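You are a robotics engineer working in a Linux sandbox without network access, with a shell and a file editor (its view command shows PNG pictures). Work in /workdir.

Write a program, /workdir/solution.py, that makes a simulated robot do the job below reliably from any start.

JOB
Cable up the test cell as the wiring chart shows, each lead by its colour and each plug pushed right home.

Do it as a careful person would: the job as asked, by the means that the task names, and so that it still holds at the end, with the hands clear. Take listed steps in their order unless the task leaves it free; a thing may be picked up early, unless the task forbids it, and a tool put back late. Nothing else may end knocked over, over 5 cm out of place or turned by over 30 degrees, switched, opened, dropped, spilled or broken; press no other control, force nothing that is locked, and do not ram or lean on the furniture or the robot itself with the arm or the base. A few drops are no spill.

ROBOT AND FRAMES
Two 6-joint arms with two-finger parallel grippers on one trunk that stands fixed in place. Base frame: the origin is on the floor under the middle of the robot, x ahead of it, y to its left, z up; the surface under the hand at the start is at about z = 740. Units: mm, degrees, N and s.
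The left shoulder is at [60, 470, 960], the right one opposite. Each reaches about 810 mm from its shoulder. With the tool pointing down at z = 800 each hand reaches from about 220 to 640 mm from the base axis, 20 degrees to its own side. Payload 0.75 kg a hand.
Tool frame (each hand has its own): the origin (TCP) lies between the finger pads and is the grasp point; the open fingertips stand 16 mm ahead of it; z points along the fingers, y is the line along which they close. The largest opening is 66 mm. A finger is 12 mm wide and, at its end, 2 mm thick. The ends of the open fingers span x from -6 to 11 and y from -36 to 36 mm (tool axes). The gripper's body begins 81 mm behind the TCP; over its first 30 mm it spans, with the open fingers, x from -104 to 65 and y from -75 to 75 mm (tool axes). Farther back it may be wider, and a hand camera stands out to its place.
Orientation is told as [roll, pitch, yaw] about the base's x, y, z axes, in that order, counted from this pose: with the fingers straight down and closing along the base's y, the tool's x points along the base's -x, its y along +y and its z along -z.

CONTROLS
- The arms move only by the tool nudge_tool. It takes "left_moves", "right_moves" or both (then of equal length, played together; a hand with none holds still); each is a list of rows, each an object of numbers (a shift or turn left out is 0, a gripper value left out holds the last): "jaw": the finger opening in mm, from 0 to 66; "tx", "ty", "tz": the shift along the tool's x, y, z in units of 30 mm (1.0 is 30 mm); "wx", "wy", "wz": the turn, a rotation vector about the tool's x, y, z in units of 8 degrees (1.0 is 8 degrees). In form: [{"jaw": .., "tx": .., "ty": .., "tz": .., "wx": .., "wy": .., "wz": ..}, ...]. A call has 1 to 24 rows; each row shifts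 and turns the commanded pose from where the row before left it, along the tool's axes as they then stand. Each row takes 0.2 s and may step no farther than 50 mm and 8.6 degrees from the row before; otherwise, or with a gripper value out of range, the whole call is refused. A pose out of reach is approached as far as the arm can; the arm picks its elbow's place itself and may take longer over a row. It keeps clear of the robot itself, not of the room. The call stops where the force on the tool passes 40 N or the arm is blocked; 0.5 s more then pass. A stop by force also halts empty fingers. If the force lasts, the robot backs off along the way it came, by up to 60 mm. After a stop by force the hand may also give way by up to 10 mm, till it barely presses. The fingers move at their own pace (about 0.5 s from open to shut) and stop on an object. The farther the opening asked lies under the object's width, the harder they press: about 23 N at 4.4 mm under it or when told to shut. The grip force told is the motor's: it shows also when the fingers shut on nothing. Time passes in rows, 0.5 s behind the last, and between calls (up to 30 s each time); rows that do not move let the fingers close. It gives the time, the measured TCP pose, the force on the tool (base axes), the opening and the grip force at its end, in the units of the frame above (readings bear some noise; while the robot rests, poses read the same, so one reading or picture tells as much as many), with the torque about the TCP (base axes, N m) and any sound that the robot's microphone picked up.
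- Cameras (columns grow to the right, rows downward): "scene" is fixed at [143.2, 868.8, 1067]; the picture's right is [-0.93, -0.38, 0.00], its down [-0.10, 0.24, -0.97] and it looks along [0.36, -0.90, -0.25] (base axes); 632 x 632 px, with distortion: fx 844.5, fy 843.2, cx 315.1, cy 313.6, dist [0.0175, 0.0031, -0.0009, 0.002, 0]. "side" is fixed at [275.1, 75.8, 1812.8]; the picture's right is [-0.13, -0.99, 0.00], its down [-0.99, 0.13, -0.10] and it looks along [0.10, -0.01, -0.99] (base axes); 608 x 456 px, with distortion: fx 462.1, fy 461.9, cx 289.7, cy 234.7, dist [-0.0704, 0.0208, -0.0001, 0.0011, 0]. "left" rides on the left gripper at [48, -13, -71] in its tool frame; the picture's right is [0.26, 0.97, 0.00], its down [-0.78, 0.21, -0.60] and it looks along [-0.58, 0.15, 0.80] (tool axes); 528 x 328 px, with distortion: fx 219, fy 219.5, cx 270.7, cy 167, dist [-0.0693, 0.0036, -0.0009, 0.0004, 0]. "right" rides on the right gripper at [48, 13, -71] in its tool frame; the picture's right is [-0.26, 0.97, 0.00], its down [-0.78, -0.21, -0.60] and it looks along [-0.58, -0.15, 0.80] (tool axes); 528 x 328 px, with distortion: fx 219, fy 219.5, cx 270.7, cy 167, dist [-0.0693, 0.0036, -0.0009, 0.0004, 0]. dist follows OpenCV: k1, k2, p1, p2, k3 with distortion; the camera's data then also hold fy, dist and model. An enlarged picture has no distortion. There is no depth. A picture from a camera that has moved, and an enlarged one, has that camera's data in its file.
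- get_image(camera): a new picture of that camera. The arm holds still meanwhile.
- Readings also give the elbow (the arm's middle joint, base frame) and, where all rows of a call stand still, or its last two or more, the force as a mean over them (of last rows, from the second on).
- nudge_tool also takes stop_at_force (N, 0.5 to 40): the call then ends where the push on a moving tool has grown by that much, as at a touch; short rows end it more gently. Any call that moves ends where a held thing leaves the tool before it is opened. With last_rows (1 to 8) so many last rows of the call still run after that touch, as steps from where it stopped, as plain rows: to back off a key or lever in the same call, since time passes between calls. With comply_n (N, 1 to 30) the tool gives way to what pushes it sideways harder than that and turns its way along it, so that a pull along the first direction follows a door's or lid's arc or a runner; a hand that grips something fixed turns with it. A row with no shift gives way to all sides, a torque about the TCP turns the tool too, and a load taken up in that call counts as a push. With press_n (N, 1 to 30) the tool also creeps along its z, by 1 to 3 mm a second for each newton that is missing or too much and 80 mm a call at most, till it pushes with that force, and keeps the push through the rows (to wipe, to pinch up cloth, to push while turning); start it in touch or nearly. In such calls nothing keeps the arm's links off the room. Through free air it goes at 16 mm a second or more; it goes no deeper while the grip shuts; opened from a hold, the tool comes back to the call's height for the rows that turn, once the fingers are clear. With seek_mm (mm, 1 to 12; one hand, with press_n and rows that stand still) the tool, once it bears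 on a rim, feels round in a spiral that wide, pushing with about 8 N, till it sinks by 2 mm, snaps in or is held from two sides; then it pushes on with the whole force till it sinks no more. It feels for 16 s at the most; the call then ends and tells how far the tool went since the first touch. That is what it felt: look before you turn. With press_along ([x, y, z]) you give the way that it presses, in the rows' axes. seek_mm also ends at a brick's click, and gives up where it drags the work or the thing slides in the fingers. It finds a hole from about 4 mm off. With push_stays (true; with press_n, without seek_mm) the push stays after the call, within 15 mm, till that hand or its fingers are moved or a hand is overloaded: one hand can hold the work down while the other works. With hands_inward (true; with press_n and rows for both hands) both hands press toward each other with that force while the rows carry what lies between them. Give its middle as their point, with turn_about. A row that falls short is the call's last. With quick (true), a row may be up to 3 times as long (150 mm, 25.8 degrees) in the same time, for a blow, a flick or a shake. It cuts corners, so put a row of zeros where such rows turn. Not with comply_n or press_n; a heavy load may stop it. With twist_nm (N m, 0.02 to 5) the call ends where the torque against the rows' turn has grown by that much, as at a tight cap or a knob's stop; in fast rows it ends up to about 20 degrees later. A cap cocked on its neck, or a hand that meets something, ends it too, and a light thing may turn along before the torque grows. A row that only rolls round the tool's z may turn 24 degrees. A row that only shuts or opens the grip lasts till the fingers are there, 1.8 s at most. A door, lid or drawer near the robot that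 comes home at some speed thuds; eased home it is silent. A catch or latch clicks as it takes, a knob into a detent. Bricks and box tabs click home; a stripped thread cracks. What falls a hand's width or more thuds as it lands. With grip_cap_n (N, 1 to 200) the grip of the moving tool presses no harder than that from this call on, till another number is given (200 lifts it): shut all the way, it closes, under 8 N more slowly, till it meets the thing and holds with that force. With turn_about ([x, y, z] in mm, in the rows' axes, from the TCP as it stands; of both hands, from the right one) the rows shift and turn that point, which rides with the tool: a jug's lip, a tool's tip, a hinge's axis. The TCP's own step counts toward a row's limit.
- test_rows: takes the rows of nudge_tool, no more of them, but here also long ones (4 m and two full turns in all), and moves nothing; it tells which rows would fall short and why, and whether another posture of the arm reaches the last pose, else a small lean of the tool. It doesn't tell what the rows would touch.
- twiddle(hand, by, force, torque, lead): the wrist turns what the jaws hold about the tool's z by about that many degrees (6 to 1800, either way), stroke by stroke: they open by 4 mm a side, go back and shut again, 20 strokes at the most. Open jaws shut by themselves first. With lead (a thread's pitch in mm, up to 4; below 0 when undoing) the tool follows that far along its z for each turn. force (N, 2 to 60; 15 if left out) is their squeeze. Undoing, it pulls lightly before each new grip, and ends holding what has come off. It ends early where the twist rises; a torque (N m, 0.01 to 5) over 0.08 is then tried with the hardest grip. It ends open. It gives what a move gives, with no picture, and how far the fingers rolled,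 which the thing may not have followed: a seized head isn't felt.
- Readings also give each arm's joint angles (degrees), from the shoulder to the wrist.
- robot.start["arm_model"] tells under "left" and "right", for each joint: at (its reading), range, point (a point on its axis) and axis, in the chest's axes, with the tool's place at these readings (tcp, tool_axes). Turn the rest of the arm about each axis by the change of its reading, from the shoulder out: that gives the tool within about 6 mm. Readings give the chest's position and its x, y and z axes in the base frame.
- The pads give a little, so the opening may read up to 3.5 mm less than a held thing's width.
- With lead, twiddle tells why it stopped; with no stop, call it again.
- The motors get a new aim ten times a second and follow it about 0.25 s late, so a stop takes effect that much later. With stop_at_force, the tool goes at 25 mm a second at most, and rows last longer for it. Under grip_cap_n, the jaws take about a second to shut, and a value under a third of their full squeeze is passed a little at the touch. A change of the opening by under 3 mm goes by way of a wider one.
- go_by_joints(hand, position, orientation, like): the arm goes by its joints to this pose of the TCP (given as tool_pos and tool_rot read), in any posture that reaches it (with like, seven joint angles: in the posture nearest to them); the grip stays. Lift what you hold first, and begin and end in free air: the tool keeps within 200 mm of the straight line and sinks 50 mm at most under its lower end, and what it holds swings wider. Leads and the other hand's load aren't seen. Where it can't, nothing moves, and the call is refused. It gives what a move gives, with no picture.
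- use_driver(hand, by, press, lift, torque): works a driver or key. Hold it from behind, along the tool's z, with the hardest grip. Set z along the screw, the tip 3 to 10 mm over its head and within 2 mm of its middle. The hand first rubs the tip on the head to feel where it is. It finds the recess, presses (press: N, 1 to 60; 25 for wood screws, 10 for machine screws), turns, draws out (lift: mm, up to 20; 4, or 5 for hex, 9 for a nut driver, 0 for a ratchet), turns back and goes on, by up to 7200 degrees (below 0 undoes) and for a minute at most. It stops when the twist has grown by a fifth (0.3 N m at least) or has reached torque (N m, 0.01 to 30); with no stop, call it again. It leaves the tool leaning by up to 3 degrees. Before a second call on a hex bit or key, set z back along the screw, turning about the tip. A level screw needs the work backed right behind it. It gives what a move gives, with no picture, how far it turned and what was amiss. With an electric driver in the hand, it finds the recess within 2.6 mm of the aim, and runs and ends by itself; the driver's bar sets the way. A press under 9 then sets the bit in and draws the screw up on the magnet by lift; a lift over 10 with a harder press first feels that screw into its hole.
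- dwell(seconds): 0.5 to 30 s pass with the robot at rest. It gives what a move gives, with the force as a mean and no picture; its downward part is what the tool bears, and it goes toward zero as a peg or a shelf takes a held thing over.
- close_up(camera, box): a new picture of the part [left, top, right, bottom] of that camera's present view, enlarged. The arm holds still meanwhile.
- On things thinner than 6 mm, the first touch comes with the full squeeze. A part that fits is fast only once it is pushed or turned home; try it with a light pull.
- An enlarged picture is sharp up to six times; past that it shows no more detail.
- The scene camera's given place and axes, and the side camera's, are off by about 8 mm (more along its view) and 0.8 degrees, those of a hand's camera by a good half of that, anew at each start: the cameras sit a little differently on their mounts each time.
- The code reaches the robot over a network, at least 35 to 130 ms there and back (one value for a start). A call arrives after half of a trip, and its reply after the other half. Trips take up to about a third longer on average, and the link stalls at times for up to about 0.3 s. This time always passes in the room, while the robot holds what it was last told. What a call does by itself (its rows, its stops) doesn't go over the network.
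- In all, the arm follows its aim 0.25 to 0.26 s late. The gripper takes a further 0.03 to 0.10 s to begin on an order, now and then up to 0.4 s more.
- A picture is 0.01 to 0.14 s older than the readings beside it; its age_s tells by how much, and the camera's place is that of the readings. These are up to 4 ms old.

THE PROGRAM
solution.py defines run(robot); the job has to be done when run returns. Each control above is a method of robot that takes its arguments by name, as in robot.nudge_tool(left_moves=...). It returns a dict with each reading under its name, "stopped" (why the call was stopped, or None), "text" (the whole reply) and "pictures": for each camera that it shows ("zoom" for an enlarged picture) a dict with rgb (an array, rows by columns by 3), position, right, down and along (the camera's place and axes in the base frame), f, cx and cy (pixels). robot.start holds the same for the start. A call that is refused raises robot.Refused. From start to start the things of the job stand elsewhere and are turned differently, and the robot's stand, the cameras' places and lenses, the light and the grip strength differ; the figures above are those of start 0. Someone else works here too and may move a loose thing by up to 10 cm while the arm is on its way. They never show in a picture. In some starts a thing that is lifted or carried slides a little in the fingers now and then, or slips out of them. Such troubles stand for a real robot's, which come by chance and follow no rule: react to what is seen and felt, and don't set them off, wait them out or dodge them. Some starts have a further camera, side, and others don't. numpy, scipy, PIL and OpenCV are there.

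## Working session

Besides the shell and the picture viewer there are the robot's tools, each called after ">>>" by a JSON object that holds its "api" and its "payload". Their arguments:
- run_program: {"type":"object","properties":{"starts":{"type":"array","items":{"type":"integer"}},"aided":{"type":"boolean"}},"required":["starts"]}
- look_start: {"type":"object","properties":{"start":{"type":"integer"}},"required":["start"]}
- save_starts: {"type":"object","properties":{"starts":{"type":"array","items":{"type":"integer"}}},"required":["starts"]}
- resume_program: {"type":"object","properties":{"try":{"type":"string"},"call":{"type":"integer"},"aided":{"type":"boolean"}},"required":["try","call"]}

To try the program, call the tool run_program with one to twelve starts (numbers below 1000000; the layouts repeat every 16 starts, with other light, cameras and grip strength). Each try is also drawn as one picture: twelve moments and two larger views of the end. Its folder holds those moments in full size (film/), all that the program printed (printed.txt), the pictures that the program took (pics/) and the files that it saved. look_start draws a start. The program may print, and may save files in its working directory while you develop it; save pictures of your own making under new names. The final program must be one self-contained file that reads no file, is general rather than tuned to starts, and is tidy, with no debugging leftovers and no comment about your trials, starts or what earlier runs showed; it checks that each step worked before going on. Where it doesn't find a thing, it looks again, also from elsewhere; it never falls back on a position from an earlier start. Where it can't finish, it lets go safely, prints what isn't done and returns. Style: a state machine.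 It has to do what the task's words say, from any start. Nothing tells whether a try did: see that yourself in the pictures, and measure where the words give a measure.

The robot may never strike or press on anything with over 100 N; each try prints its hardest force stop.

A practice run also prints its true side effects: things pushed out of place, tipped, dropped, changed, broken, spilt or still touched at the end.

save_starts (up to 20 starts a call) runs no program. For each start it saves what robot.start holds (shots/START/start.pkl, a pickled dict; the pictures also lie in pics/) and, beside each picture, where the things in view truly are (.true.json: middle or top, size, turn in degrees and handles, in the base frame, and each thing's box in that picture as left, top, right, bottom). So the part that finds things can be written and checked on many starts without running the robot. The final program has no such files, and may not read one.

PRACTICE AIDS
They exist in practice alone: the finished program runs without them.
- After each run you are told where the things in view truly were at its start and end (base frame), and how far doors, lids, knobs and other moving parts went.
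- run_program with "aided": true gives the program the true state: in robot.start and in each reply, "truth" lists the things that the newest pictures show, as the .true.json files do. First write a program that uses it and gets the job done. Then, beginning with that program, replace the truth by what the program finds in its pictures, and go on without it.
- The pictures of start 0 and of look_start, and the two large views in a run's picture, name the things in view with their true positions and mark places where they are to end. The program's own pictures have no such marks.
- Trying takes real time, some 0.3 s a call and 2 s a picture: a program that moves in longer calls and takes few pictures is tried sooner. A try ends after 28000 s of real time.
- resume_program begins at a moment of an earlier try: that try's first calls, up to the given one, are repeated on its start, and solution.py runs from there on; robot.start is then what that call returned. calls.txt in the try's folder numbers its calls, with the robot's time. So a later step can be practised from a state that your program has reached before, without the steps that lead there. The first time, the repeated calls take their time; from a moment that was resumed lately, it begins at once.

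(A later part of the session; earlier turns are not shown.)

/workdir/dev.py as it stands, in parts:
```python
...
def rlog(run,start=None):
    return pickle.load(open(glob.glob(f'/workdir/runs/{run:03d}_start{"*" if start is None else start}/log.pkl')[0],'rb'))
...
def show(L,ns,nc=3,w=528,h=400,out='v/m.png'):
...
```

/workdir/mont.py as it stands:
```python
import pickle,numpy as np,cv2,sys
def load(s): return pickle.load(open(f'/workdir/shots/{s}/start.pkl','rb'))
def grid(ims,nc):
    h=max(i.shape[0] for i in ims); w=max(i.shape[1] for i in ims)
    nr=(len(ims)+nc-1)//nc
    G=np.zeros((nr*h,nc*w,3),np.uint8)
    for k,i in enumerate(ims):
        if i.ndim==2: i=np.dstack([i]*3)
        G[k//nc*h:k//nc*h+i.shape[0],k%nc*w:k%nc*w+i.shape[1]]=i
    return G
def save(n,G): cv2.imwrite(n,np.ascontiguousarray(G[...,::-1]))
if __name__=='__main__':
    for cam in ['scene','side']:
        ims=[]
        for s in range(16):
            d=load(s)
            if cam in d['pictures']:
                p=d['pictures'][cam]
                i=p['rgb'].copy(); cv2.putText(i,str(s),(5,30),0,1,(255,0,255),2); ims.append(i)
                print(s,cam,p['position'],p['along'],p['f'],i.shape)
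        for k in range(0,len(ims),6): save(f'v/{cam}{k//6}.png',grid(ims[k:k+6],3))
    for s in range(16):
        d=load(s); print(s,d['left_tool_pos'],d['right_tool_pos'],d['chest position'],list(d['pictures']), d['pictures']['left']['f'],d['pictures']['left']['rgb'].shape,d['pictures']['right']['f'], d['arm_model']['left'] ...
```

```bash
cd /workdir && python3 - <<'E'
from dev import *
L=rlog(20,4); show(L,[93,95,98,101,113,219,222,224,128],out='v/m.png')
L=rlog(20,6); show(L,[127,128,355,356,418,435],out='v/m2.png')
E
sed -n '/^\[8[0-9]\] choose/,/^\[93\]/p' runs/020_start4/printed.txt | cut -c1-180;  sed -n '/^\[113\]/,/^\[144\]/p' runs/020_start4/printed.txt | cut -c1-180; grep -n "" runs/020_start4/calls.txt | sed -n '96,106p' | cut -c1-300
```

```text
[89] choose green  t=123.2
[89] find green  t=123.2
   [91] sightings [([-89.0, -56.0], -10, 1.19)]
[91] approach green ('controller', 'ENABLE') t=126.8
   grip Grip(tilt=22, swivel=0, lean=0, height=4.5)
   [93] sightings [([-91.0, -56.0], -10, 1.27), ([-145.0, -41.0], 160, 0.76)]
   [93] plug 0.81 [423.65 -47.69 750.35  -5.58   7.66 -15.04] in hand [ 22.59   1.22 -63.9   -6.54   6.5    3.93]
[93] grasp green  t=130.0
[113] choose green  t=170.2
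[113] find green  t=170.2
   [116] sightings [([-87.0, -51.0], 0, 1.19)]
[116] approach green ('controller', 'ENABLE') t=174.8
   grip Grip(tilt=22, swivel=0, lean=-8, height=7.333333333333333)
   [118] sightings [([-91.0, -58.0], -10, 1.26)]
   [118] plug 0.85 [424.71 -49.54 748.59 -12.14   6.22 -14.29] in hand [ 19.47  -1.48 -70.3   -4.59   5.71  -5.03]
[118] grasp green  t=177.8
   [119] step to [407. -39. 789.] miss [-2.58  3.   -1.28  0.75  0.22 -0.09] F [-4.7  7.1  2.7] 33.1
   [120] step to [407. -39. 789.] miss [ 1.72 -1.78  3.54 -0.66 -0.33 -0.28] F [-7.1  9.2  1.4] 33.1
   [121] plug 0.88 [422.6  -49.16 745.58 -29.68   8.87 -13.55] in hand [ -2.15  12.41 -28.13  -9.17   0.78   0.33]
   [122] step to [406. -34. 770.] miss [ 3.32 -1.89  8.54 -0.57 -0.52  0.08] F [ 4.9 -5.1 -3.9] 33.1
   [123] step to [406. -34. 760.] miss [ 2.12 -0.52  5.36 -0.66 -0.23  0.36] F [-1.5  4.7 10. ] 32.7
   [124] plug 0.78 [419.93 -53.08 746.14  -8.48  -4.18  -9.99] in hand [ -3.18   0.42 -10.32  30.95 -10.9    1.05]
   [127] step to [399. -45. 760.] miss [ 9.97  3.66  3.79 -0.58 -0.22  0.6 ] F [-4.3 11.3  8.5] 33.2
   [128] plug 0.64 [422.78 -51.29 745.36  -8.15  10.81 -16.65] in hand [-6.47 -0.6   0.3   7.2  16.17 -4.98]
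   [129] jaw 0 13.3 F [-4.4 10.8  7.8]
[129] carry green  t=206.7
   [130] step to [408. -41. 820.] miss [-7.7  -4.56 -3.93  0.11  0.7  -0.46] F [ 1.6 -2.4 -4.9] 13.3
   [131] step to [450.  88. 820.] miss [ 0.11 -1.43  3.88 -0.5  -0.16 -0.05] F [ 6.6 -8.6 -4.8] 13.3
[131] sight green  t=213.1
   [132] step nose [-47.75   1.04  -6.23] turn [ 0.02  0.17 -0.07] F [-4.8  6.6  4.5] 13.3
   [133] step nose [-41.74  -1.53   2.69] turn [-0.82 -0.22  0.4 ] F [ 0.2 -0.2 -5.7] 13.3
   [134] step nose [-42.55   0.67   1.93] turn [ 0.02 -0.43 -0.21] F [ 5.8 -8.3 -5.3] 13.3
   [135] plug 0.83 [489.08  83.21 786.28 -10.19  -4.58  -7.65] in hand [-4.36 -0.1   2.72 -9.6  11.19  2.72]
   [135] plug 0.71 [486.04  83.25 786.08   4.16   0.81  -6.55] in hand [-6.8  -0.76  5.29  4.32 17.72  1.82]
   [135] plug 0.62 [486.32  83.09 785.21   0.87   2.46  -7.05] in hand [-6.62 -0.71  4.81  0.87 19.11  1.83]
   [135] plug 0.49 [487.61  82.96 780.47  -6.61   9.73  -7.64] in hand [-5.93 -0.25  1.85 -7.22 25.74  2.38]
   [135] plug 1.0 [489.92  82.88 786.65 -15.81  -7.36  -9.57] in hand [ -3.59   0.1    1.8  -15.19   7.93   1.55]
   [136] front controller [ 0.52 -1.08  1.33 -0.41  0.07 -0.17] 7 / 46
[136] align green  t=218.9
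   [137] step nose [-26.1    2.26  -4.04] turn [0.29 0.33 0.21] F [-7.   9.9  1.6] 13.2
   [138] front controller [-0.  0.  0.  0. -0.  0.] 0 / 46
   [139] adv nose [-14.43   0.81  -1.73] turn [ 0.29  0.33 -0.09] F [-6.8  8.7  2. ] 13.2
   [140] plug 0.97 [516.43  77.6  779.72  -2.71  -0.41  -9.7 ] in hand [ -3.15   0.19   1.38 -17.7    6.74   1.17]
   [141] front controller [-0.  0.  0.  0. -0.  0.] 0 / 46
   [142] adv nose [-8.65  0.1  -0.84] turn [-0.21  0.25 -0.07] F [-8.3 11.   2.7] 13.2
   [143] adv nose [-4.59 -0.5  -1.1 ] turn [0.04 0.17 0.17] F [-8.9 10.4  2.2] 13.2
[143] push green ('controller', 'ENABLE') t=230.2
   [144] bear 0 nose [-3.26 -0.45 -0.07] [-0.1  0.1  0.1] F [-1.3  1.4  2.5] M [0.09 0.08 0.11]
   [145] bear 0 nose [-1.61 -0.02 -1.27] [-0.1  0.1  0. ] F [-10.4   8.7   2.4] M [-0.07 -0.01 -0.04]
   [146] bear 0 nose [-0.17 -0.63 -0.21] [-0. -0. -0.] F [-11.1   8.9   1.9] M [-0.11 -0.09 -0.08]
   [147] bear 0 nose [ 0.37 -0.94 -0.46] [-0.   0.1 -0. ] F [-11.6  10.    1.6] M [-0.09 -0.11 -0.05]
   [148] bear 3 nose [ 0.41 -1.48 -0.23] [0.1 0.3 0. ] F [-14.5  11.    3.4] M [-0.15  0.09 -0.03]
   [149] bear 6 nose [ 0.33 -1.69 -0.35] [0.  0.3 0.1] F [-5.3  1.   1.6] M [0.08 0.19 0.19]
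   [150] bear 0 nose [-0.01 -2.15 -0.66] [-0.1  0.3  0.1] F [-4.1  3.9 -1.3] M [-0.09 -0.09 -0.11]
[150] withdraw green  t=238.4
   [151] step to [495.  73. 795.] miss [ 1.2   2.04 -0.5  -0.02  0.22  0.35] F [  9.4 -11.   -4.6] 13.2
[151] sight green  t=240.7
   [152] step nose [-43.61  -1.62   1.98] turn [-0.25 -0.16  0.28] F [  7.5 -10.3  -5.1] 13.3
   [153] plug 0.97 [486.6   79.79 783.22  -0.45   0.64  -8.5 ] in hand [ -3.28   0.15   1.52 -17.56   7.49   1.21]
   [154] front controller [-0.61  2.13  1.91  0.16 -0.94  0.32] 8 / 46
[154] align green  t=243.1
   [155] step nose [-25.69  -0.41   0.27] turn [-0.08  0.14 -0.21] F [-6.9  8.5  2.6] 13.4
   [156] front controller [-0.19 -0.01 -0.31  0.06 -0.13  0.12] 5 / 46
   [157] adv nose [-14.54  -1.35   1.4 ] turn [ 0.23 -0.05 -0.09] F [-8.2  9.5  1.8] 13.4
   [158] plug 0.95 [514.75  77.6  783.97   0.09  -0.86  -8.66] in hand [ -3.51   0.14   1.71 -17.46   7.63   1.09]
   [159] front controller [-0.2   0.13  0.02  0.03 -0.01  0.07] 5 / 46
   [160] adv nose [-8.72  0.16 -1.42] turn [0.22 0.04 0.11] F [-6.7 11.2  2.8] 13.4
   [161] adv nose [-3.85  1.68 -0.75] turn [ 0.27 -0.09  0.06] F [-7.9 10.3  1.5] 13.4
[161] push green ('controller', 'ENABLE') t=251.8
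   [162] bear 0 nose [-2.12  0.31  0.51] [ 0.2 -0.   0.1] F [-9.6  8.4  1.3] M [-0.11 -0.11 -0.15]
   [163] bear 0 nose [-0.07  0.17  0.47] [ 0.2 -0.   0. ] F [-10.5   8.6   1.9] M [-0.11 -0.12 -0.13]
   [164] bear 0 nose [1.68 0.63 0.54] [ 0.2 -0.   0. ] F [-10.3   9.1   1.5] M [-0.08 -0.1  -0.12]
   [165] bear 0 nose [ 3.33  0.28 -0.5 ] [-0.2 -0.1  0. ] F [-1.1 -0.9  3.3] M [0.16 0.02 0.14]
   [166] bear 0 nose [ 3.44  0.2  -0.52] [-0.2 -0.1  0.1] F [-12.1  10.5   3.5] M [-0.07 -0.12 -0.04]
   [167] bear 3 nose [ 3.68  0.35 -0.39] [-0.1  0.1  0. ] F [-6.5  5.   2.4] M [0.1  0.21 0.19]
   [168] bear 6 nose [ 4.43  0.3  -0.25] [-0.1  0.  -0.1] F [-14.5  11.1   1.9] M [-0.2   0.11 -0.09]
   [169] bear 9 nose [ 6.32  0.47 -0.48] [ 0.2  0.1 -0.1] F [-8.7  2.6  0.8] M [0.19 0.14 0.17]
   [170] bear 9 nose [ 6.51  0.5  -0.5 ] [ 0.1  0.1 -0. ] F [-19.4  12.    2.1] M [0.07 0.04 0.04]
   [171] bear 12 nose [ 6.83  0.41 -0.51] [ 0.1  0.1 -0.1] F [-15.9   9.    0.5] M [0.07 0.19 0.16]
   [172] bear 15 nose [ 7.36  0.18 -0.43] [ 0.3  0.2 -0.2] F [-21.6  13.7  -0.9] M [-0.13  0.21 -0.04]
   [173] bear 18 nose [10.64  0.03 -0.18] [-0.  -0.4 -0.3] F [-18.4   8.8  -1.8] M [-0.04  0.34  0.14]
   [174] {} F [-25.   17.1   0.7] gap 13.3 ['heard: snap'] 
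   [174] bear 18 nose [12.07 -0.   -0.09] [ 0.  -0.4 -0.4] F [-27.2  13.3   1.2] M [-0.03  0.04 -0.02]
   [175] bear 0 nose [11.83  0.21  0.29] [ 0.1 -0.3 -0.4] F [ 1.4 -2.4 -1.8] M [-0.07 -0.01 -0.03]
[175] release green  t=268.9
   [176] jaw 31 31.2 F [ 1.1 -2.1 -0.7]
   [177] step to [511.  75. 841.] miss [-1.1   0.97  0.77  0.33 -0.11 -0.3 ] F [ 10.  -11.3  -4.1] 31.2
[177] choose green  t=273.1
[177] find red  t=273.1
   [179] sightings [([-57.0, 193.0], 0, 1.28), ([-58.0, 284.0], 0, 1.28), ([-113.0, 198.0], 170, 0.8), ([-114.0, 279.0], -170, 0.79)]
[179] approach red ('stop station', 'STOP') t=276.1
   grip Grip(tilt=22, swivel=0, lean=0, height=4.5)
   [181] sightings [([-62.0, 280.0], 0, 1.29), ([-118.0, 275.0], -170, 0.83)]
   [181] plug 0.96 [505.84 277.66 744.44   0.08   1.13  -8.72] in hand [ 18.87  -2.43 -76.71  -0.17   1.42  -0.27]
[181] grasp red  t=279.4
   [182] step to [486. 281. 782.] miss [ 0.75  1.54  1.75 -0.17 -0.3   0.05] F [-6.7  2.8  1.9] 25.8
   [183] plug 1.0 [505.64 277.26 745.43   0.06   1.46  -8.85] in hand [ -0.36  -1.94 -24.68   0.07   0.65  -0.18]
   [184] step to [485. 280. 769.] miss [ 1.26 -1.49  1.88 -0.11 -0.23 -0.02] F [-5.5  3.3  3.3] 25.8
   [185] step to [485. 280. 759.] miss [-0.04 -0.59  0.3  -0.18 -0.02 -0.05] F [ 0.1 -0.2  1.8] 25.8
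   [186] plug 1.0 [505.73 277.14 745.99  -0.79   1.43  -9.07] in hand [ 0.03  0.6   0.24 -0.68 -0.04 -0.17]
   [187] jaw 0 12.0 F [1.4 0.4 2. ]
[187] carry red  t=288.9
   [188] step to [474. 282. 820.] miss [ 1.8  -1.78  1.24 -0.2  -0.07  0.33] F [ 5.7 -2.8 -4.2] 12.0
   [189] step to [479. 336. 820.] miss [-0.8  -0.21  2.72 -0.03 -0.03 -0.33] F [ 7.4 -3.5 -4. ] 12.0
[189] sight red  t=293.6
   [190] step nose [-46.37   0.51  -0.26] turn [ 0.01  0.27 -0.03] F [-6.3  2.5  3.3] 12.0
   [191] plug 0.99 [515.62 331.16 780.1   -0.78  -0.04  -8.66] in hand [ 0.32  0.12  0.43 -0.75 -0.4   0.07]
   [192] front stop station [ 0.94 -0.41 -2.21  0.07  1.04  0.31] 4 / 19
[192] align red  t=296.0
   [193] step nose [-26.36   0.55  -0.76] turn [ 0.07 -0.04  0.1 ] F [-7.2  4.1  1.7] 12.0
   [194] front stop station [ 0.06  0.75  0.73 -0.06  0.06  0.03] 5 / 19
   [195] adv nose [-13.63  -1.43  -0.58] turn [ 0.22 -0.12 -0.19] F [-7.7  2.4  2. ] 12.0
   [196] plug 1.0 [548.42 324.23 778.45   0.28   0.62  -8.62] in hand [ 0.33  0.12  0.36 -0.75 -0.77 -0.  ]
   [197] front stop station [-0.12  0.21  0.31  0.12 -0.02 -0.14] 4 / 19
   [198] adv nose [-8.25 -1.24 -0.5 ] turn [-0.07  0.07 -0.29] F [-7.9  1.4  1.7] 12.0
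   [199] adv nose [-4.35  0.5  -0.63] turn [-0.07  0.07 -0.19] F [-8.6  1.6  1.6] 12.0
[199] push red ('stop station', 'STOP') t=304.6
   [200] bear 0 nose [-1.51  1.73 -0.47] [0.3 0.3 0.3] F [-8.6  1.8  1.3] M [-0.16 -0.15 -0.04]
   [201] bear 0 nose [ 1.77  1.61 -0.76] [0.3 0.2 0.3] F [-8.2  1.7  1. ] M [-0.08 -0.17 -0.02]
   [202] bear 0 nose [ 3.84  0.46 -0.96] [0.3 0.3 0.2] F [-9.7  0.8  1.6] M [-0.06 -0.12 -0.02]
   [203] bear 0 nose [ 4.81  0.49 -0.93] [0.4 0.5 0.3] F [-10.    1.8   2.6] M [-0.04 -0.2  -0.01]
   [204] bear 3 nose [ 6.04  0.27 -0.91] [0.  0.5 0.2] F [-12.    2.    2.1] M [0.03 0.18 0.05]
   [205] bear 3 nose [ 7.15  0.43 -1.05] [0.  0.4 0.2] F [-12.1   1.6   3.1] M [-0.04  0.11  0.04]
   [206] bear 6 nose [ 8.19  0.45 -1.08] [0.3 0.3 0.3] F [-15.8   3.1   4.3] M [0.11 0.09 0.03]
   [207] bear 9 nose [ 9.23  0.7  -0.85] [0.4 0.5 0.4] F [-15.1   1.4   3. ] M [0.06 0.28 0.05]
   [208] bear 12 nose [11.24  0.55 -0.88] [0.2 0.2 0.4] F [-17.7   2.2   0.3] M [0.16 0.26 0.01]
   [209] {} F [-21.1   5.8   1.3] gap 12.0 ['heard: snap'] 
   [209] bear 12 nose [13.52  0.34 -0.99] [0.2 0.1 0.3] F [-21.7   2.6   0.9] M [ 0.04 -0.04 -0.04]
   [210] bear 0 nose [13.28  0.47 -0.84] [0.5 0.2 0.3] F [-6.7  0.9 -0.3] M [-0.1  -0.13 -0.05]
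[210] release red  t=317.4
   [211] jaw 31 30.8 F [-2.1 -0.6 -0.8]
   [212] step to [545. 326. 836.] miss [-0.91  0.41 -3.09  0.24  0.37  0.27] F [ 6.3 -1.9 -4.7] 30.8
[212] choose red  t=322.3
[212] find red  t=322.3
   [214] sightings [([-56.0, 192.0], 0, 1.28), ([-112.0, 197.0], 170, 0.82)]
[214] approach red ('controller', 'STOP') t=325.5
   grip Grip(tilt=29, swivel=0, lean=0, height=4.5)
   [216] sightings [([-56.0, 189.0], 0, 1.3), ([-112.0, 189.0], -180, 0.89)]
   [216] plug 0.96 [495.66 187.29 746.34   1.75   0.68  -7.29] in hand [ 34.84  -1.51 -68.41   2.08   0.7    0.79]
[216] grasp red  t=328.5
   [217] step to [473. 190. 783.] miss [-0.09  1.13 -2.81 -0.06  0.13 -0.07] F [-6.3  5.2  2.4] 25.9
   [218] step to [473. 190. 783.] miss [ 0.11 -0.66 -0.51 -0.32  0.16 -0.21] F [ 0.4  0.4 -4.9] 25.9
   [219] plug 0.98 [495.2  187.97 746.54   3.5    0.91  -6.96] in hand [ -0.34   0.69 -23.22   2.06   0.22   0.56]
   [220] step to [473. 190. 769.] miss [ 3.25 -0.84  2.57 -0.72 -0.43 -0.07] F [-4.1  4.   3.5] 25.9
   [221] step to [473. 190. 759.] miss [ 0.46 -4.01  0.68 -0.45 -0.36 -0.43] F [-0.4  1.6  3.3] 25.9
   [222] plug 0.78 [498.67 187.89 747.39   8.58  -6.86  -7.37] in hand [ 2.51  4.58 -2.38  5.98 -6.98  0.21]
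   [223] step to [475. 189. 757.] miss [-3.16 -6.12  4.36 -0.4   0.04 -0.77] F [-6.1  3.  13.1] 25.3
   [224] plug 0.7 [507.15 186.92 748.95   4.83 -19.42 -10.38] in hand [ 10.8    6.84  -8.99  -2.46 -12.83  -1.23]
red lead: the plug is not between the fingers
[224] choose red  t=343.1
[224] find red  t=343.1
   [227] sightings [([-56.0, 192.0], 0, 1.28), ([-112.0, 196.0], 170, 0.83)]
[227] approach red ('controller', 'STOP') t=348.1
   grip Grip(tilt=29, swivel=0, lean=0, height=7.0)
   [229] sightings [([-56.0, 189.0], 0, 1.3), ([-112.0, 194.0], 170, 0.89)]
   [229] plug 0.95 [495.71 187.35 746.49   1.75   0.67  -7.27] in hand [ 32.96  -4.2  -63.46   1.29   0.39   1.17]
[229] grasp red  t=351.1
   [230] step to [473. 190. 786.] miss [-0.66  1.65 -0.65  0.27 -0.    0.1 ] F [-6.   5.1  2.7] 20.0
   [231] plug 0.98 [495.62 187.73 746.74   2.91   0.61  -6.98] in hand [  1.06  -2.16 -23.02   0.89  -0.02   0.19]
   [232] step to [473. 190. 772.] miss [-0.52  1.49 -1.18  0.26  0.08 -0.05] F [-6.   4.5  4.1] 20.0
   [233] step to [473. 190. 762.] miss [-0.22 -2.5   1.11 -0.1   0.03 -0.14] F [-5.2  4.1  3.8] 20.0
   [234] plug 1.0 [495.68 187.32 747.42   1.56  -0.07  -7.39] in hand [ 0.03  2.26 -0.77 -1.2  -0.79 -0.25]
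   [235] jaw 0 12.1 F [-1.9  0.7  2.9]
[235] carry red  t=359.8
   [236] step to [460. 188. 820.] miss [1.05 1.03 1.51 0.01 0.1  0.3 ] F [ 5.7 -5.6 -4.6] 12.1
   [237] step to [438.  35. 820.] miss [ 0.99  1.97 -2.24  0.28 -0.21 -0.06] F [-5.9  9.5  1.6] 12.0
[237] sight red  t=366.4
   [238] step nose [-45.95  -2.36  -0.46] turn [-0.23 -0.05  0.44] F [-6.   8.9  1.9] 12.0
   [239] plug 0.93 [475.85  26.75 783.1   -0.48  -3.12  -8.51] in hand [ 0.34  0.09  0.06  0.12 -2.84 -0.55]
   [240] front controller [-0.29 -0.92 -1.65 -0.26  1.14 -0.54] 4 / 46
[240] align red  t=368.6
   [241] step nose [-25.99   2.05  -1.97] turn [0.46 0.06 0.04] F [-7.5  9.7  1.9] 12.0
   [242] front controller [-0.32  1.16 -0.17  0.05  0.28 -0.1 ] 4 / 46
   [243] adv nose [-15.     2.04  -0.75] turn [ 0.39 -0.01 -0.06] F [-8.  10.2  2.3] 12.0
   [244] plug 0.93 [506.6   27.4  780.76  -0.45  -0.34  -9.1 ] in hand [ 0.58  0.13 -0.13 -0.33 -3.68 -0.53]
   [245] front controller [-0.16  0.08 -0.28  0.    0.14 -0.05] 3 / 46
   [246] adv nose [-7.84  0.39  1.44] turn [-0.08 -0.02  0.02] F [-9.2 11.2  1.9] 12.0
   [247] adv nose [-3.69  0.26  0.73] turn [-0.16  0.09  0.08] F [-9.5 11.6  1.5] 12.0
[247] push red ('controller', 'STOP') t=377.4
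   [248] bear 0 nose [-2.39 -0.19  0.04] [-0.1  0.1  0.1] F [-10.9   9.8   1. ] M [-0.11 -0.15 -0.06]
   [249] bear 0 nose [-0.3   0.04 -0.04] [-0.1  0.1  0.1] F [-10.9   9.5   1. ] M [-0.1  -0.13 -0.05]
   [250] bear 0 nose [ 1.54  0.44 -0.37] [-0.1  0.2  0.1] F [-11.7  10.4   1.4] M [-0.12 -0.09 -0.04]
   [251] bear 0 nose [ 2.37  0.32 -0.36] [-0.1  0.2  0.2] F [-12.3  10.8   1.6] M [-0.08 -0.11 -0.04]
   [252] bear 3 nose [ 3.97  0.47 -0.34] [0.1 0.2 0.1] F [-14.7  10.3   2.8] M [-0.09  0.12  0.04]
   [253] bear 3 nose [ 5.38  0.5  -0.43] [0.2 0.2 0.1] F [-16.1  12.5   1.3] M [-0.09 -0.05  0.  ]
   [254] bear 3 nose [ 5.7   0.49 -0.43] [0.3 0.2 0.1] F [-16.5  12.    3.3] M [-0.07 -0.08  0.01]
   [255] bear 6 nose [ 5.93  0.13 -0.38] [0.3 0.3 0.1] F [-13.2   8.2   1.9] M [0.12 0.02 0.06]
< truncated lines 188-319 >
....01  0.18] 6 / 46
   [356] adv nose [-14.19   0.97   0.16] turn [-0.12  0.04 -0.05] F [-7.3 -6.2  1.1] 15.8
   [357] plug 1.0 [494.44 -85.25 780.38   0.42   1.2   -7.89] in hand [-0.52 -0.33 -1.6  -6.89  0.63 -1.34]
   [358] front controller [-0.29 -0.22 -0.12  0.02  0.02  0.05] 6 / 46
   [359] adv nose [-8.44 -0.37  0.95] turn [-0.39  0.13 -0.24] F [-6.  -8.   2.2] 15.8
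   [360] adv nose [-3.59  0.28 -0.52] turn [-0.37  0.23 -0.24] F [-7.5 -7.6  0.9] 15.8
[360] push white ('controller', 'USB') t=534.5
   [361] bear 0 nose [-2.39 -0.37 -0.38] [-0.3  0.2 -0.3] F [-4.6 -4.9  1.7] M [-0.18  0.07 -0.05]
   [362] bear 3 nose [ 0.63 -0.41  0.32] [ 0.1 -0.  -0.1] F [-0.6 -0.2  1.2] M [-0.13  0.19 -0.11]
   [363] bear 3 nose [1.82 0.11 0.09] [ 0.  -0.1  0.2] F [-9.  -9.   1.8] M [ 0.13 -0.12  0.07]
   [364] bear 6 nose [2.83 0.31 0.3 ] [0.1 0.1 0.1] F [-6.3 -4.7  3.6] M [-0.12  0.24 -0.1 ]
   [365] bear 9 nose [ 3.98 -0.14  0.58] [-0.1 -0.2  0.3] F [-6.7 -4.4  0. ] M [-0.03  0.17 -0.06]
   [366] bear 12 nose [5.31 0.19 0.65] [-0.1 -0.1  0.2] F [-12.6  -7.7   1.4] M [-0.1   0.21 -0.1 ]
   [367] bear 12 nose [5.7  0.29 0.55] [-0.1 -0.1  0.1] F [-15.9 -11.4   2.2] M [ 0.06  0.   -0.01]
   [368] bear 15 nose [6.08 0.25 0.4 ] [-0.2 -0.   0.1] F [-16.4 -12.6   2. ] M [ 0.11  0.1  -0.08]
   [369] bear 18 nose [6.7  0.4  0.67] [-0.2 -0.1  0.4] F [-17.9 -12.    2.7] M [-0.13  0.29 -0.15]
   [370] {} F [-17.8  -7.6   1. ] gap 15.7 ['heard: snap'] 
   [370] bear 21 nose [10.22  0.2   0.83] [-0.2 -0.6  0.5] F [-16.6  -9.9   0.8] M [-0.13  0.45 -0.18]
   [371] bear 0 nose [10.57  0.53  0.84] [-0.1 -0.6  0.2] F [-0.7 -2.  -1.7] M [ 0.12  0.01 -0.03]
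[371] release white  t=549.1
   [372] jaw 35 35.1 F [ 1.   2.  -1.2]
   [373] step to [488. -87. 843.] miss [-1.59  1.66  1.    0.2   0.06  0.28] F [ 9.4  8.2 -4.8] 35.1
[373] choose white  t=553.2
[373] find yellow  t=553.2
   [375] sightings [([-90.0, -175.0], 0, 1.29), ([-66.0, -293.0], -10, 1.28)]
[375] approach yellow ('network switch', '2') t=556.2
   grip Grip(tilt=22, swivel=0, lean=0, height=4.5)
   [377] sightings [([-65.0, -292.0], -10, 1.29)]
   [377] plug 1.0 [ 424.28 -283.3   744.6    -1.71   -0.61  -14.55] in hand [ 26.54   1.41 -73.35  -1.74  -0.83   3.09]
[377] grasp yellow  t=559.5
   [378] step to [ 404. -278.  783.] miss [-2.68  0.03 -2.21  0.    0.02 -0.12] F [-4.5 -2.9  3.5] 28.1
   [379] step to [ 404. -278.  783.] miss [ 0.92  2.33  1.49  0.51 -0.22  0.02] F [-0.7 -0.9 -4.8] 28.1
   [380] plug 1.0 [ 423.39 -283.03  745.43    0.36   -0.52  -14.15] in hand [ -1.65  -2.26 -24.58   1.49   0.43   0.38]
   [381] step to [ 403. -278.  770.] miss [-0.51 -1.07  1.13 -0.02 -0.06 -0.67] F [1.5 1.3 2.5] 28.1
   [382] step to [ 403. -278.  760.] miss [ 0.69  0.14 -0.68  0.33  0.15 -0.26] F [-4.7 -2.9  3.5] 28.1
   [383] plug 1.0 [ 423.37 -283.06  745.45    0.11   -0.08  -14.2 ] in hand [-0.59 -0.37  0.84 -0.59  0.18  0.22]
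   [384] jaw 0 14.0 F [-1.4 -0.8  3.4]
[384] carry yellow  t=570.1
   [385] step to [ 398. -277.  820.] miss [ 3.55  3.05  2.57  0.68 -0.3   0.21] F [ 3.6  2.2 -5. ] 14.0
   [386] step to [ 385. -365.  820.] miss [ 1.13 -0.3   2.8   0.2  -0.29 -0.04] F [ 5.6  3.6 -3.8] 14.0
[386] sight yellow  t=575.6
   [387] step nose [-44.76   0.09  -1.08] turn [0.03 0.35 0.05] F [-5.5 -2.2  1.2] 14.0
   [388] plug 0.99 [ 420.97 -370.42  779.45   -0.73    0.84   -8.81] in hand [-1.14 -0.04  1.43 -0.76  0.61  0.  ]
   [389] front network switch [1.15 0.34 0.09 0.59 0.05 0.1 ] 3 / 23
[389] align yellow  t=578.0
   [390] step nose [-27.94   0.36  -0.73] turn [-0.24  0.24  0.31] F [-5.4 -1.8  2.3] 14.0
   [391] front network switch [ 0.34 -0.34  0.32  0.07  0.01  0.02] 3 / 23
   [392] adv nose [-14.81  -0.98  -0.13] turn [-0.1   0.41  0.17] F [-4.7 -1.3  1.7] 14.0
   [393] plug 1.0 [ 452.35 -376.44  780.42    0.54    0.42   -8.56] in hand [-1.2  -0.04  1.48 -0.75  0.62  0.02]
   [394] front network switch [-0.  0. -0.  0.  0. -0.] 0 / 23
   [395] adv nose [-9.63 -0.34 -1.1 ] turn [-0.09  0.42  0.08] F [-5.6 -1.2  3.6] 14.0
   [396] adv nose [-3.8   1.62 -0.89] turn [0.24 0.15 0.04] F [-5.9 -1.5  1.4] 14.0
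[396] push yellow ('network switch', '2') t=587.0
   [397] bear 0 nose [-2.41  1.14 -0.18] [0.2 0.2 0. ] F [-5.6 -2.4  2.7] M [ 0.12 -0.12  0.04]
   [398] bear 0 nose [-0.67  1.66 -0.79] [ 0.1  0.2 -0. ] F [-5.7 -2.5  1.9] M [ 0.13 -0.1   0.1 ]
   [399] bear 0 nose [-0.14  1.34 -0.64] [ 0.1  0.3 -0. ] F [-5.3 -2.3  1.2] M [ 0.13 -0.14  0.1 ]
   [400] bear 3 nose [ 0.02  1.47 -0.6 ] [ 0.1  0.4 -0. ] F [-7.9 -2.6  3.2] M [-0.03  0.16 -0.03]
   [401] bear 6 nose [ 0.11  1.57 -0.74] [ 0.1  0.3 -0.2] F [-13.1  -4.5   3.1] M [ 0.1  -0.05  0.12]
   [402] bear 0 nose [-0.04  1.86 -0.79] [ 0.2  0.2 -0.6] F [1.5 1.3 0.3] M [-0.12  0.2  -0.1 ]
[402] withdraw yellow  t=593.5
   [403] step to [ 433. -371.  793.] miss [-0.18  2.79 -0.5   0.18 -0.04  0.08] F [ 6.7  2.3 -4.8] 14.0
[403] sight yellow  t=595.8
   [404] step nose [-43.91  -0.23   1.32] turn [-0.02 -0.21 -0.14] F [ 6.4  2.3 -4.2] 14.0
   [405] plug 0.97 [ 423.82 -371.22  781.71    0.83   -0.25   -8.82] in hand [-1.16 -0.04  1.44 -0.58  0.59  0.08]
   [406] front network switch [ 0.11  0.21 -0.08  0.    0.17  0.06] 3 / 23
[406] align yellow  t=598.0
   [407] step nose [-27.83   0.57  -1.28] turn [ 0.4   0.02 -0.07] F [-5.3 -2.3  1. ] 14.0
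   [408] front network switch [-0.05 -0.21 -0.18  0.01  0.03  0.01] 3 / 23
   [409] adv nose [-13.51  -0.57  -0.53] turn [ 0.39 -0.01 -0.08] F [-5.1 -2.   2.1] 14.0
   [410] plug 1.0 [ 453.76 -376.23  779.77    1.      0.28   -8.78] in hand [-1.22 -0.04  1.49 -0.65  0.64  0.05]
   [411] front network switch [-0. -0. -0. -0. -0.  0.] 0 / 23
   [412] adv nose [-8.5   0.    0.41] turn [ 0.32  0.05 -0.11] F [-5.3 -1.   1.1] 14.0
   [413] adv nose [-2.19 -0.31  0.03] turn [-0.04  0.12 -0.06] F [-4.7 -1.3  1.7] 14.0
[413] push yellow ('network switch', '2') t=606.8
   [414] bear 0 nose [-1.73 -0.43 -0.09] [-0.2  0.3 -0.1] F [-6.  -2.5  2.7] M [-0.1   0.06  0.  ]
   [415] bear 3 nose [0.26 1.02 1.18] [ 0.  0. -0.] F [-4.7 -1.3  3. ] M [-0.17  0.16 -0.1 ]
   [416] bear 3 nose [2.05 0.41 0.14] [ 0.1  0.1 -0.2] F [-8.1 -3.2  2.7] M [-0.03 -0.02  0.01]
   [417] bear 3 nose [2.57 0.34 0.15] [ 0.1  0.1 -0.1] F [-8.6 -3.8  3.2] M [ 0.06 -0.1   0.07]
   [418] bear 6 nose [5.55 0.62 0.35] [-0.2  0.1 -0.1] F [-8.9 -3.7  1.6] M [ 0.1  -0.04  0.13]
   [419] bear 6 nose [7.06 0.49 0.26] [-0.2  0.1 -0.3] F [-14.7  -5.    7.1] M [ 0.08 -0.13  0.  ]
   [420] bear 6 nose [7.43 0.41 0.24] [-0.3  0.3 -0.4] F [-15.8  -5.7   6.3] M [ 0.09 -0.14  0.01]
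   [421] bear 9 nose [ 8.39  0.42 -0.1 ] [-0.3  0.2 -0.1] F [-13.7  -4.8   7. ] M [-0.14  0.16 -0.21]
   [422] bear 12 nose [9.9  0.6  0.27] [-0.3  0.1  0. ] F [-15.5  -5.6   2.7] M [ 0.09  0.03 -0.01]
   [423] {} F [-17.4  -2.8   2.3] gap 14.0 ['heard: snap'] 
   [423] bear 12 nose [10.82  0.54  0.37] [-0.3  0.1  0. ] F [-16.8  -5.4   2.3] M [0.02 0.08 0.04]
   [424] bear 0 nose [10.79  0.64  0.37] [-0.4  0.1 -0.1] F [ 1.5  0.6 -2.6] M [ 0.18 -0.21  0.03]
[424] release yellow  t=619.0
   [425] jaw 33 33.1 F [ 0.9  0.9 -1.9]
   [426] step to [ 448. -374.  839.] miss [-1.09 -0.75 -0.8  -0.05  0.21 -0.04] F [ 6.1  1.  -5. ] 33.1
[426] choose yellow  t=623.1
[426] find yellow  t=623.1
   [428] sightings [([-88.0, -172.0], 20, 1.26), ([-8.0, -417.0], -10, 0.77)]
[428] approach yellow ('controller', 'LAN') t=626.7
   grip Grip(tilt=29, swivel=0, lean=0, height=4.5)
   [430] sightings [([-86.0, -170.0], 20, 1.28)]
   [430] plug 0.99 [ 417.25 -160.73  744.83   -0.92   -0.38   16.91] in hand [ 36.     0.86 -71.35  -1.02  -0.25   4.7 ]
[430] grasp yellow  t=629.6
   [431] step to [ 395. -167.  783.] miss [-1.13  1.9  -1.45  0.22  0.1   0.07] F [-4.8 -4.3  3.1] 28.0
   [432] plug 0.99 [ 416.39 -160.69  745.56    0.12   -0.35   17.23] in hand [ -0.37  -1.75 -21.88   0.79  -0.15   0.25]
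   [433] step to [ 395. -167.  770.] miss [-0.35  0.65 -0.24 -0.18  0.29  0.44] F [-1.2  0.5  2.9] 28.0
   [434] step to [ 395. -167.  760.] miss [-1.05 -1.65 -0.73 -0.35 -0.07  0.39] F [-0.3  0.3  3.6] 28.2
   [435] plug 1.0 [ 416.21 -160.51  745.5     0.12   -0.68   18.08] in hand [ 1.4   1.27  0.57  0.3  -0.36  0.46]
   [436] jaw 0 14.2 F [-0.1 -2.1  3.8]
[436] carry yellow  t=638.7
   [437] step to [ 392. -168.  820.] miss [-0.    0.8  -0.95  0.2  -0.05  0.1 ] F [ 3.5  2.  -6.5] 14.2
   [438] step to [430. -22. 820.] miss [-1.76 -2.65 -3.2  -0.38  0.51 -0.34] F [-5.1 -9.6  1.6] 14.1
[438] sight yellow  t=645.1
   [439] step nose [-45.5    0.74   0.12] turn [-0.43 -0.3   0.4 ] F [-6.  -8.4  2.4] 14.1
   [440] plug 1.0 [469.55 -27.01 783.22  -0.16   0.92  -7.78] in hand [ 1.46  0.05  2.27 -0.58 -0.26 -0.44]
   [441] front controller [-0.73 -0.38 -0.87 -0.59 -0.74 -0.15] 4 / 46
[441] align yellow  t=647.4
   [442] step nose [-25.92  -1.29  -0.84] turn [ 0.04 -0.12  0.25] F [-6.4 -9.7  2.5] 14.1
   [443] front controller [ 0.08  0.18  0.15  0.11 -0.02 -0.01] 3 / 46
   [444] adv nose [-15.13  -2.37  -3.53] turn [-0.38  0.17 -0.03] F [ -7.5 -10.8   2.2] 14.1
   [445] plug 1.0 [498.35 -33.92 776.36  -0.24   0.55  -7.9 ] in hand [ 1.37  0.08  2.34 -0.71 -0.23 -0.41]
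   [446] front controller [ 0.14  0.05  0.29  0.04 -0.01 -0.  ] 3 / 46
   [447] adv nose [-7.82 -0.95 -0.51] turn [-0.64  0.26 -0.04] F [ -8.4 -10.5   2.1] 14.1
   [448] adv nose [-3.63 -2.81 -1.28] turn [-0.94  0.61 -0.43] F [ -9.  -10.7   1.6] 14.1
[448] push yellow ('controller', 'LAN') t=656.3
   [449] bear 0 nose [-2.66 -2.9  -3.86] [-0.7  0.5 -0.2] F [2.7 6.  0.4] M [-0.18  0.04 -0.02]
   [450] bear 3 nose [ 0.15 -5.08 -3.57] [-0.7  0.4 -0.6] F [-3.2 -5.2  0.5] M [ 0.12 -0.06  0.08]
   [451] bear 3 nose [ 0.07 -3.77 -2.17] [-0.6  0.4 -0.5] F [ -9.5 -13.1   1.3] M [ 0.11 -0.08  0.1 ]
   [452] bear 6 nose [ 0.13 -3.39 -1.88] [-0.6  0.4 -0.4] F [-6.  -5.5  2.8] M [-0.2   0.02 -0.14]
   [453] bear 0 nose [-0.78 -5.25 -4.14] [-0.7  0.5 -0.8] F [ 4.3  6.8 -1.1] M [ 0.04 -0.01  0.04]
[453] withdraw yellow  t=662.5
   [454] step to [475. -33. 788.] miss [-1.51 -2.56 -8.3  -0.56  0.4  -0.33] F [10.2 12.3 -4.5] 14.1
[454] sight yellow  t=664.7
   [455] step nose [-45.7   -0.97   0.89] turn [-0.1   0.27 -0.26] F [ 7.7 11.6 -4.7] 14.1
   [456] plug 1.0 [468.63 -28.29 781.17   0.23   0.54  -7.96] in hand [ 1.47  0.08  2.27 -0.69 -0.29 -0.21]
   [457] front controller [-0.12 -0.11 -0.47 -0.06  0.06 -0.01] 3 / 46
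[457] align yellow  t=667.1
   [458] step nose [-27.    -3.51  -0.32] turn [-0.34  0.39 -0.34] F [-8.4 -9.9  1.6] 14.1
   [459] front controller [ 0.2   0.11  0.06  0.06 -0.02 -0.  ] 3 / 46
   [460] adv nose [-15.58  -0.98   0.14] turn [-0.26  0.19 -0.04] F [ -8.1 -10.2   2.6] 14.1
   [461] plug 1.0 [498.51 -32.52 779.85   0.19   0.31  -7.85] in hand [ 1.56  0.05  2.18 -0.54 -0.53 -0.1 ]
   [462] front controller [-0.13  0.18  0.38 -0.14 -0.06 -0.01] 3 / 46
   [463] adv nose [-6.82 -0.72  0.13] turn [ 0.16 -0.15  0.08] F [ -8.3 -11.4   1.9] 14.1
   [464] adv nose [-4.1   0.08 -0.26] turn [ 0.08 -0.14  0.13] F [ -7.8 -11.1   1.8] 14.1
[464] push yellow ('controller', 'LAN') t=676.2
   [465] bear 0 nose [-1.84  0.53 -0.34] [ 0.1 -0.1  0. ] F [ -6.8 -12.6   1.6] M [ 0.12 -0.12  0.14]
   [466] bear 0 nose [ 0.55  0.05 -0.73] [ 0.1 -0.1  0. ] F [ -7.1 -12.6   2.1] M [ 0.11 -0.11  0.1 ]
   [467] bear 0 nose [ 0.75  0.71 -0.69] [ 0.2 -0.   0.2] F [ -8.  -12.3   2.2] M [ 0.11 -0.19  0.1 ]
   [468] bear 3 nose [ 1.08  0.76 -0.47] [-0.3  0.1 -0.1] F [-10.5 -15.5   2.1] M [ 0.08 -0.13  0.04]
   [469] bear 6 nose [ 1.28  0.69 -0.36] [-0.2  0.1 -0.3] F [-9.4 -7.6  3.7] M [-0.05  0.22 -0.14]
   [470] bear 0 nose [1.41 0.33 0.11] [-0.1 -0.  -0.8] F [ 3.3  5.9 -0.2] M [-0.19  0.11 -0.15]
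[470] withdraw yellow  t=683.7
   [471] step to [475. -28. 793.] miss [ 0.45  0.74 -0.6   0.05 -0.21  0.25] F [ 9.5 12.9 -4.5] 14.1
[471] sight yellow  t=686.1
   [472] step nose [-42.75  -0.69   1.68] turn [ 0.02  0.07 -0.22] F [ 7.9 11.5 -5.1] 14.1
   [473] plug 1.0 [471.37 -28.17 781.95   0.     0.65  -8.08] in hand [ 1.45  0.11  2.29 -0.75 -0.3  -0.03]
   [474] front controller [ 0.14 -0.24 -0.53  0.12  0.01 -0.02] 3 / 46
[474] align yellow  t=688.5
   [475] step nose [-25.51   2.54  -0.6 ] turn [ 0.2  -0.06  0.16] F [-3.8 -7.4  1.1] 14.1
   [476] front controller [-0.39  0.14  0.4  -0.07 -0.19 -0.14] 6 / 46
   [477] adv nose [-15.37  -1.74  -0.75] turn [-0.   -0.03 -0.25] F [ -7.5 -10.2   2. ] 14.1
   [478] plug 1.0 [498.04 -33.   779.14   0.13   0.28  -8.35] in hand [ 1.31  0.14  2.4  -0.85 -0.15 -0.05]
   [479] front controller [-0.  0. -0.  0. -0.  0.] 0 / 46
   [480] adv nose [-8.25 -0.01  0.36] turn [-0.1   0.04 -0.16] F [ -8.1 -10.9   1.9] 14.1
   [481] adv nose [-2.07 -1.77 -1.08] turn [-0.17  0.15 -0.31] F [ -7.1 -10.7   2.1] 14.1
[481] push yellow ('controller', 'LAN') t=697.0
   [482] bear 0 nose [-0.15 -0.82 -0.38] [-0.3  0.1  0.1] F [-5.  -9.5  2. ] M [-0.07  0.   -0.02]
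   [483] bear 0 nose [ 0.7  -0.18 -0.52] [-0.2  0.   0.3] F [ -6.8 -12.3   1.3] M [ 0.02 -0.08  0.07]
   [484] bear 3 nose [2.47 0.34 0.06] [-0.  -0.1  0.2] F [-4.9 -4.1  2.8] M [-0.12  0.14 -0.12]
   [485] bear 3 nose [2.56 0.35 0.06] [-0.  -0.1  0.2] F [-7.3 -8.8  2.9] M [ 0.05  0.   -0.04]
   [486] bear 6 nose [4.18 0.34 0.12] [-0.4 -0.2  0.1] F [-11.4 -13.7   2.3] M [ 0.11 -0.05  0.08]
   [487] bear 6 nose [6.23 0.2  0.19] [-0.4 -0.3 -0.1] F [-12.4 -15.7   2.5] M [ 0.04 -0.1   0.06]
   [488] bear 6 nose [6.4  0.18 0.12] [-0.5 -0.2 -0.2] F [-13.  -14.9   1.8] M [ 0.04 -0.11 -0.03]
   [489] bear 9 nose [7.08 0.33 0.06] [-0.4 -0.1 -0.1] F [-10.4 -10.5   3.4] M [ 0.05  0.03 -0.11]
   [490] bear 12 nose [7.41 0.35 0.22] [-0.5 -0.2  0. ] F [-12.9 -11.3   2.5] M [ 0.04  0.26 -0.13]
   [491] bear 15 nose [7.6  0.39 0.12] [-0.5 -0.2  0.1] F [-14.8 -12.5   2.7] M [-0.21  0.14 -0.27]
   [492] bear 18 nose [8.15 0.28 0.09] [-0.6 -0.3  0.1] F [-18.3 -18.2   2.5] M [ 0.19  0.15 -0.09]
   [493] {} F [-11.9  -2.4  -1.5] gap 14.1 ['heard: snap'] 
   [493] bear 21 nose [11.34  0.19  0.43] [-0.3 -0.5  0.1] F [-11.4  -4.1  -1.5] M [-0.07  0.47 -0.2 ]
   [494] bear 0 nose [11.69  0.47  0.32] [-0.6 -0.8  0.6] F [ 1.6 -0.3 -2. ] M [ 0.12 -0.13  0.11]
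[494] release yellow  t=713.9
   [495] jaw 33 33.0 F [ 3.1  4.1 -0.4]
   [496] step to [491. -30. 836.] miss [-1.9  -1.5  -0.93 -0.33  0.16  0.31] F [ 6.7  8.2 -4.2] 33.0
[496] choose yellow  t=718.0
[496] inspect yellow  t=718.0
[496] finish yellow  t=718.0
SUMMARY home 8 picks {'green': 4, 'red': 3, 'white': 2, 'yellow': 2} calls 499 real 1115 cpu 29
96:96 135.3 s nudge_tool
97:97 137.2 s nudge_tool
98:98 137.3 s close_up
99:99 142.8 s nudge_tool
100:100 146.8 s nudge_tool
101:101 146.9 s close_up
102:102 152.4 s nudge_tool
103:103 156.6 s nudge_tool
104:104 156.8 s close_up
105:105 158.5 s nudge_tool
106:106 159.9 s nudge_toolTraceback (most recent call last):
  File "<stdin>", line 3, in <module>
  File "/workdir/dev.py", line 33, in show
    p=lpic(L,n); im=cv2.resize(p.rgb,None,fx=2,fy=2,interpolation=cv2.INTER_CUBIC); t=f'{n} {L["pics"][n][3]}'
  File "/workdir/dev.py", line 22, in lpic
    j,K,T,_=L['pics'][n]; rgb=cv2.imdecode(j,1)
            ~~~~~~~~~^^^
KeyError: 418
```

View /workdir/v/m.png

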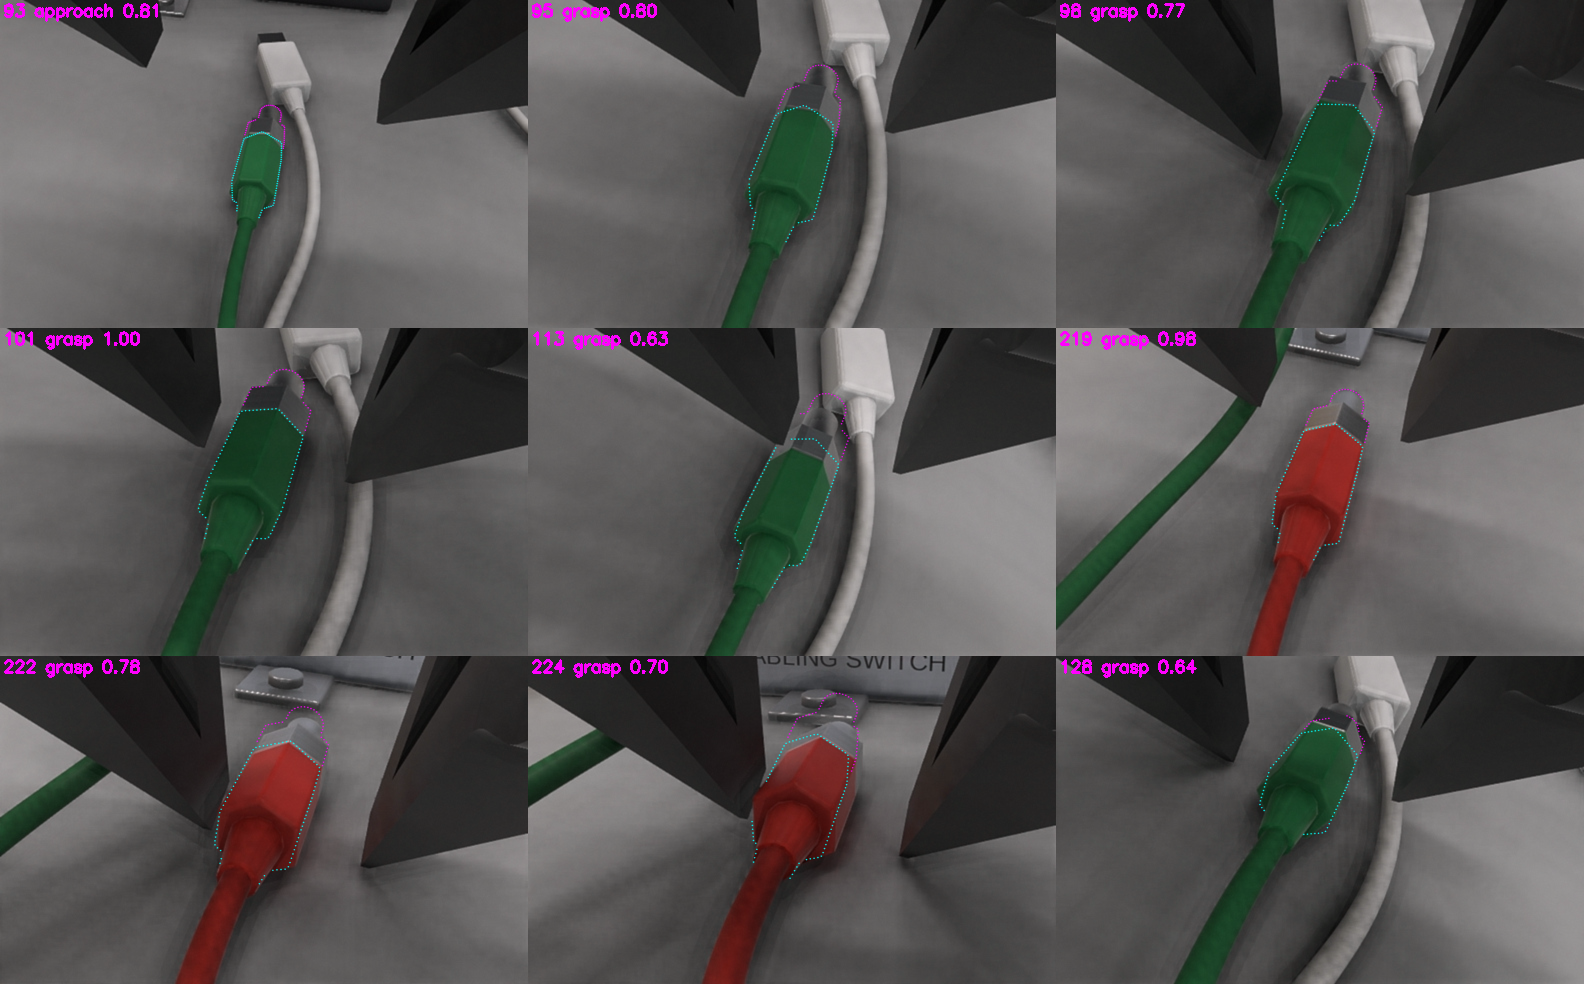

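View /workdir/v/m2.png

```text
The path /workdir/v/m2.png does not exist. Please provide a valid path.
```

```bash
cd /workdir && python3 - <<'E'
from dev import *
L=rlog(20,6); 
ns=[n for t,n,k in L['log'] if t=='front' and k['state'] in('sight','align')]
print([(n,len(k['marks'])) for t,n,k in L['log'] if t=='front' and k['state'] in('sight','align')])
show(L,[128,356,461,463,466,39,41,44,95,97,246,251][:0]+[128,356,461,463,466]+ns[:3]+ns[20:24],4,400,400)
E
```

```text
[(38, 3), (40, 5), (43, 3), (56, 4), (58, 5), (61, 3), (93, 5), (95, 5), (98, 3), (128, 0), (149, 6), (151, 4), (154, 3), (184, 3), (186, 4), (189, 3), (245, 5), (247, 4), (250, 4), (262, 6), (264, 4), (267, 4), (300, 4), (302, 4), (305, 4), (317, 4), (319, 4), (322, 3), (356, 0), (375, 3), (377, 3), (380, 3), (411, 4), (413, 3), (416, 0), (428, 3), (430, 3), (433, 0), (445, 3), (447, 3), (450, 0), (461, 4), (463, 3), (466, 0)]
```

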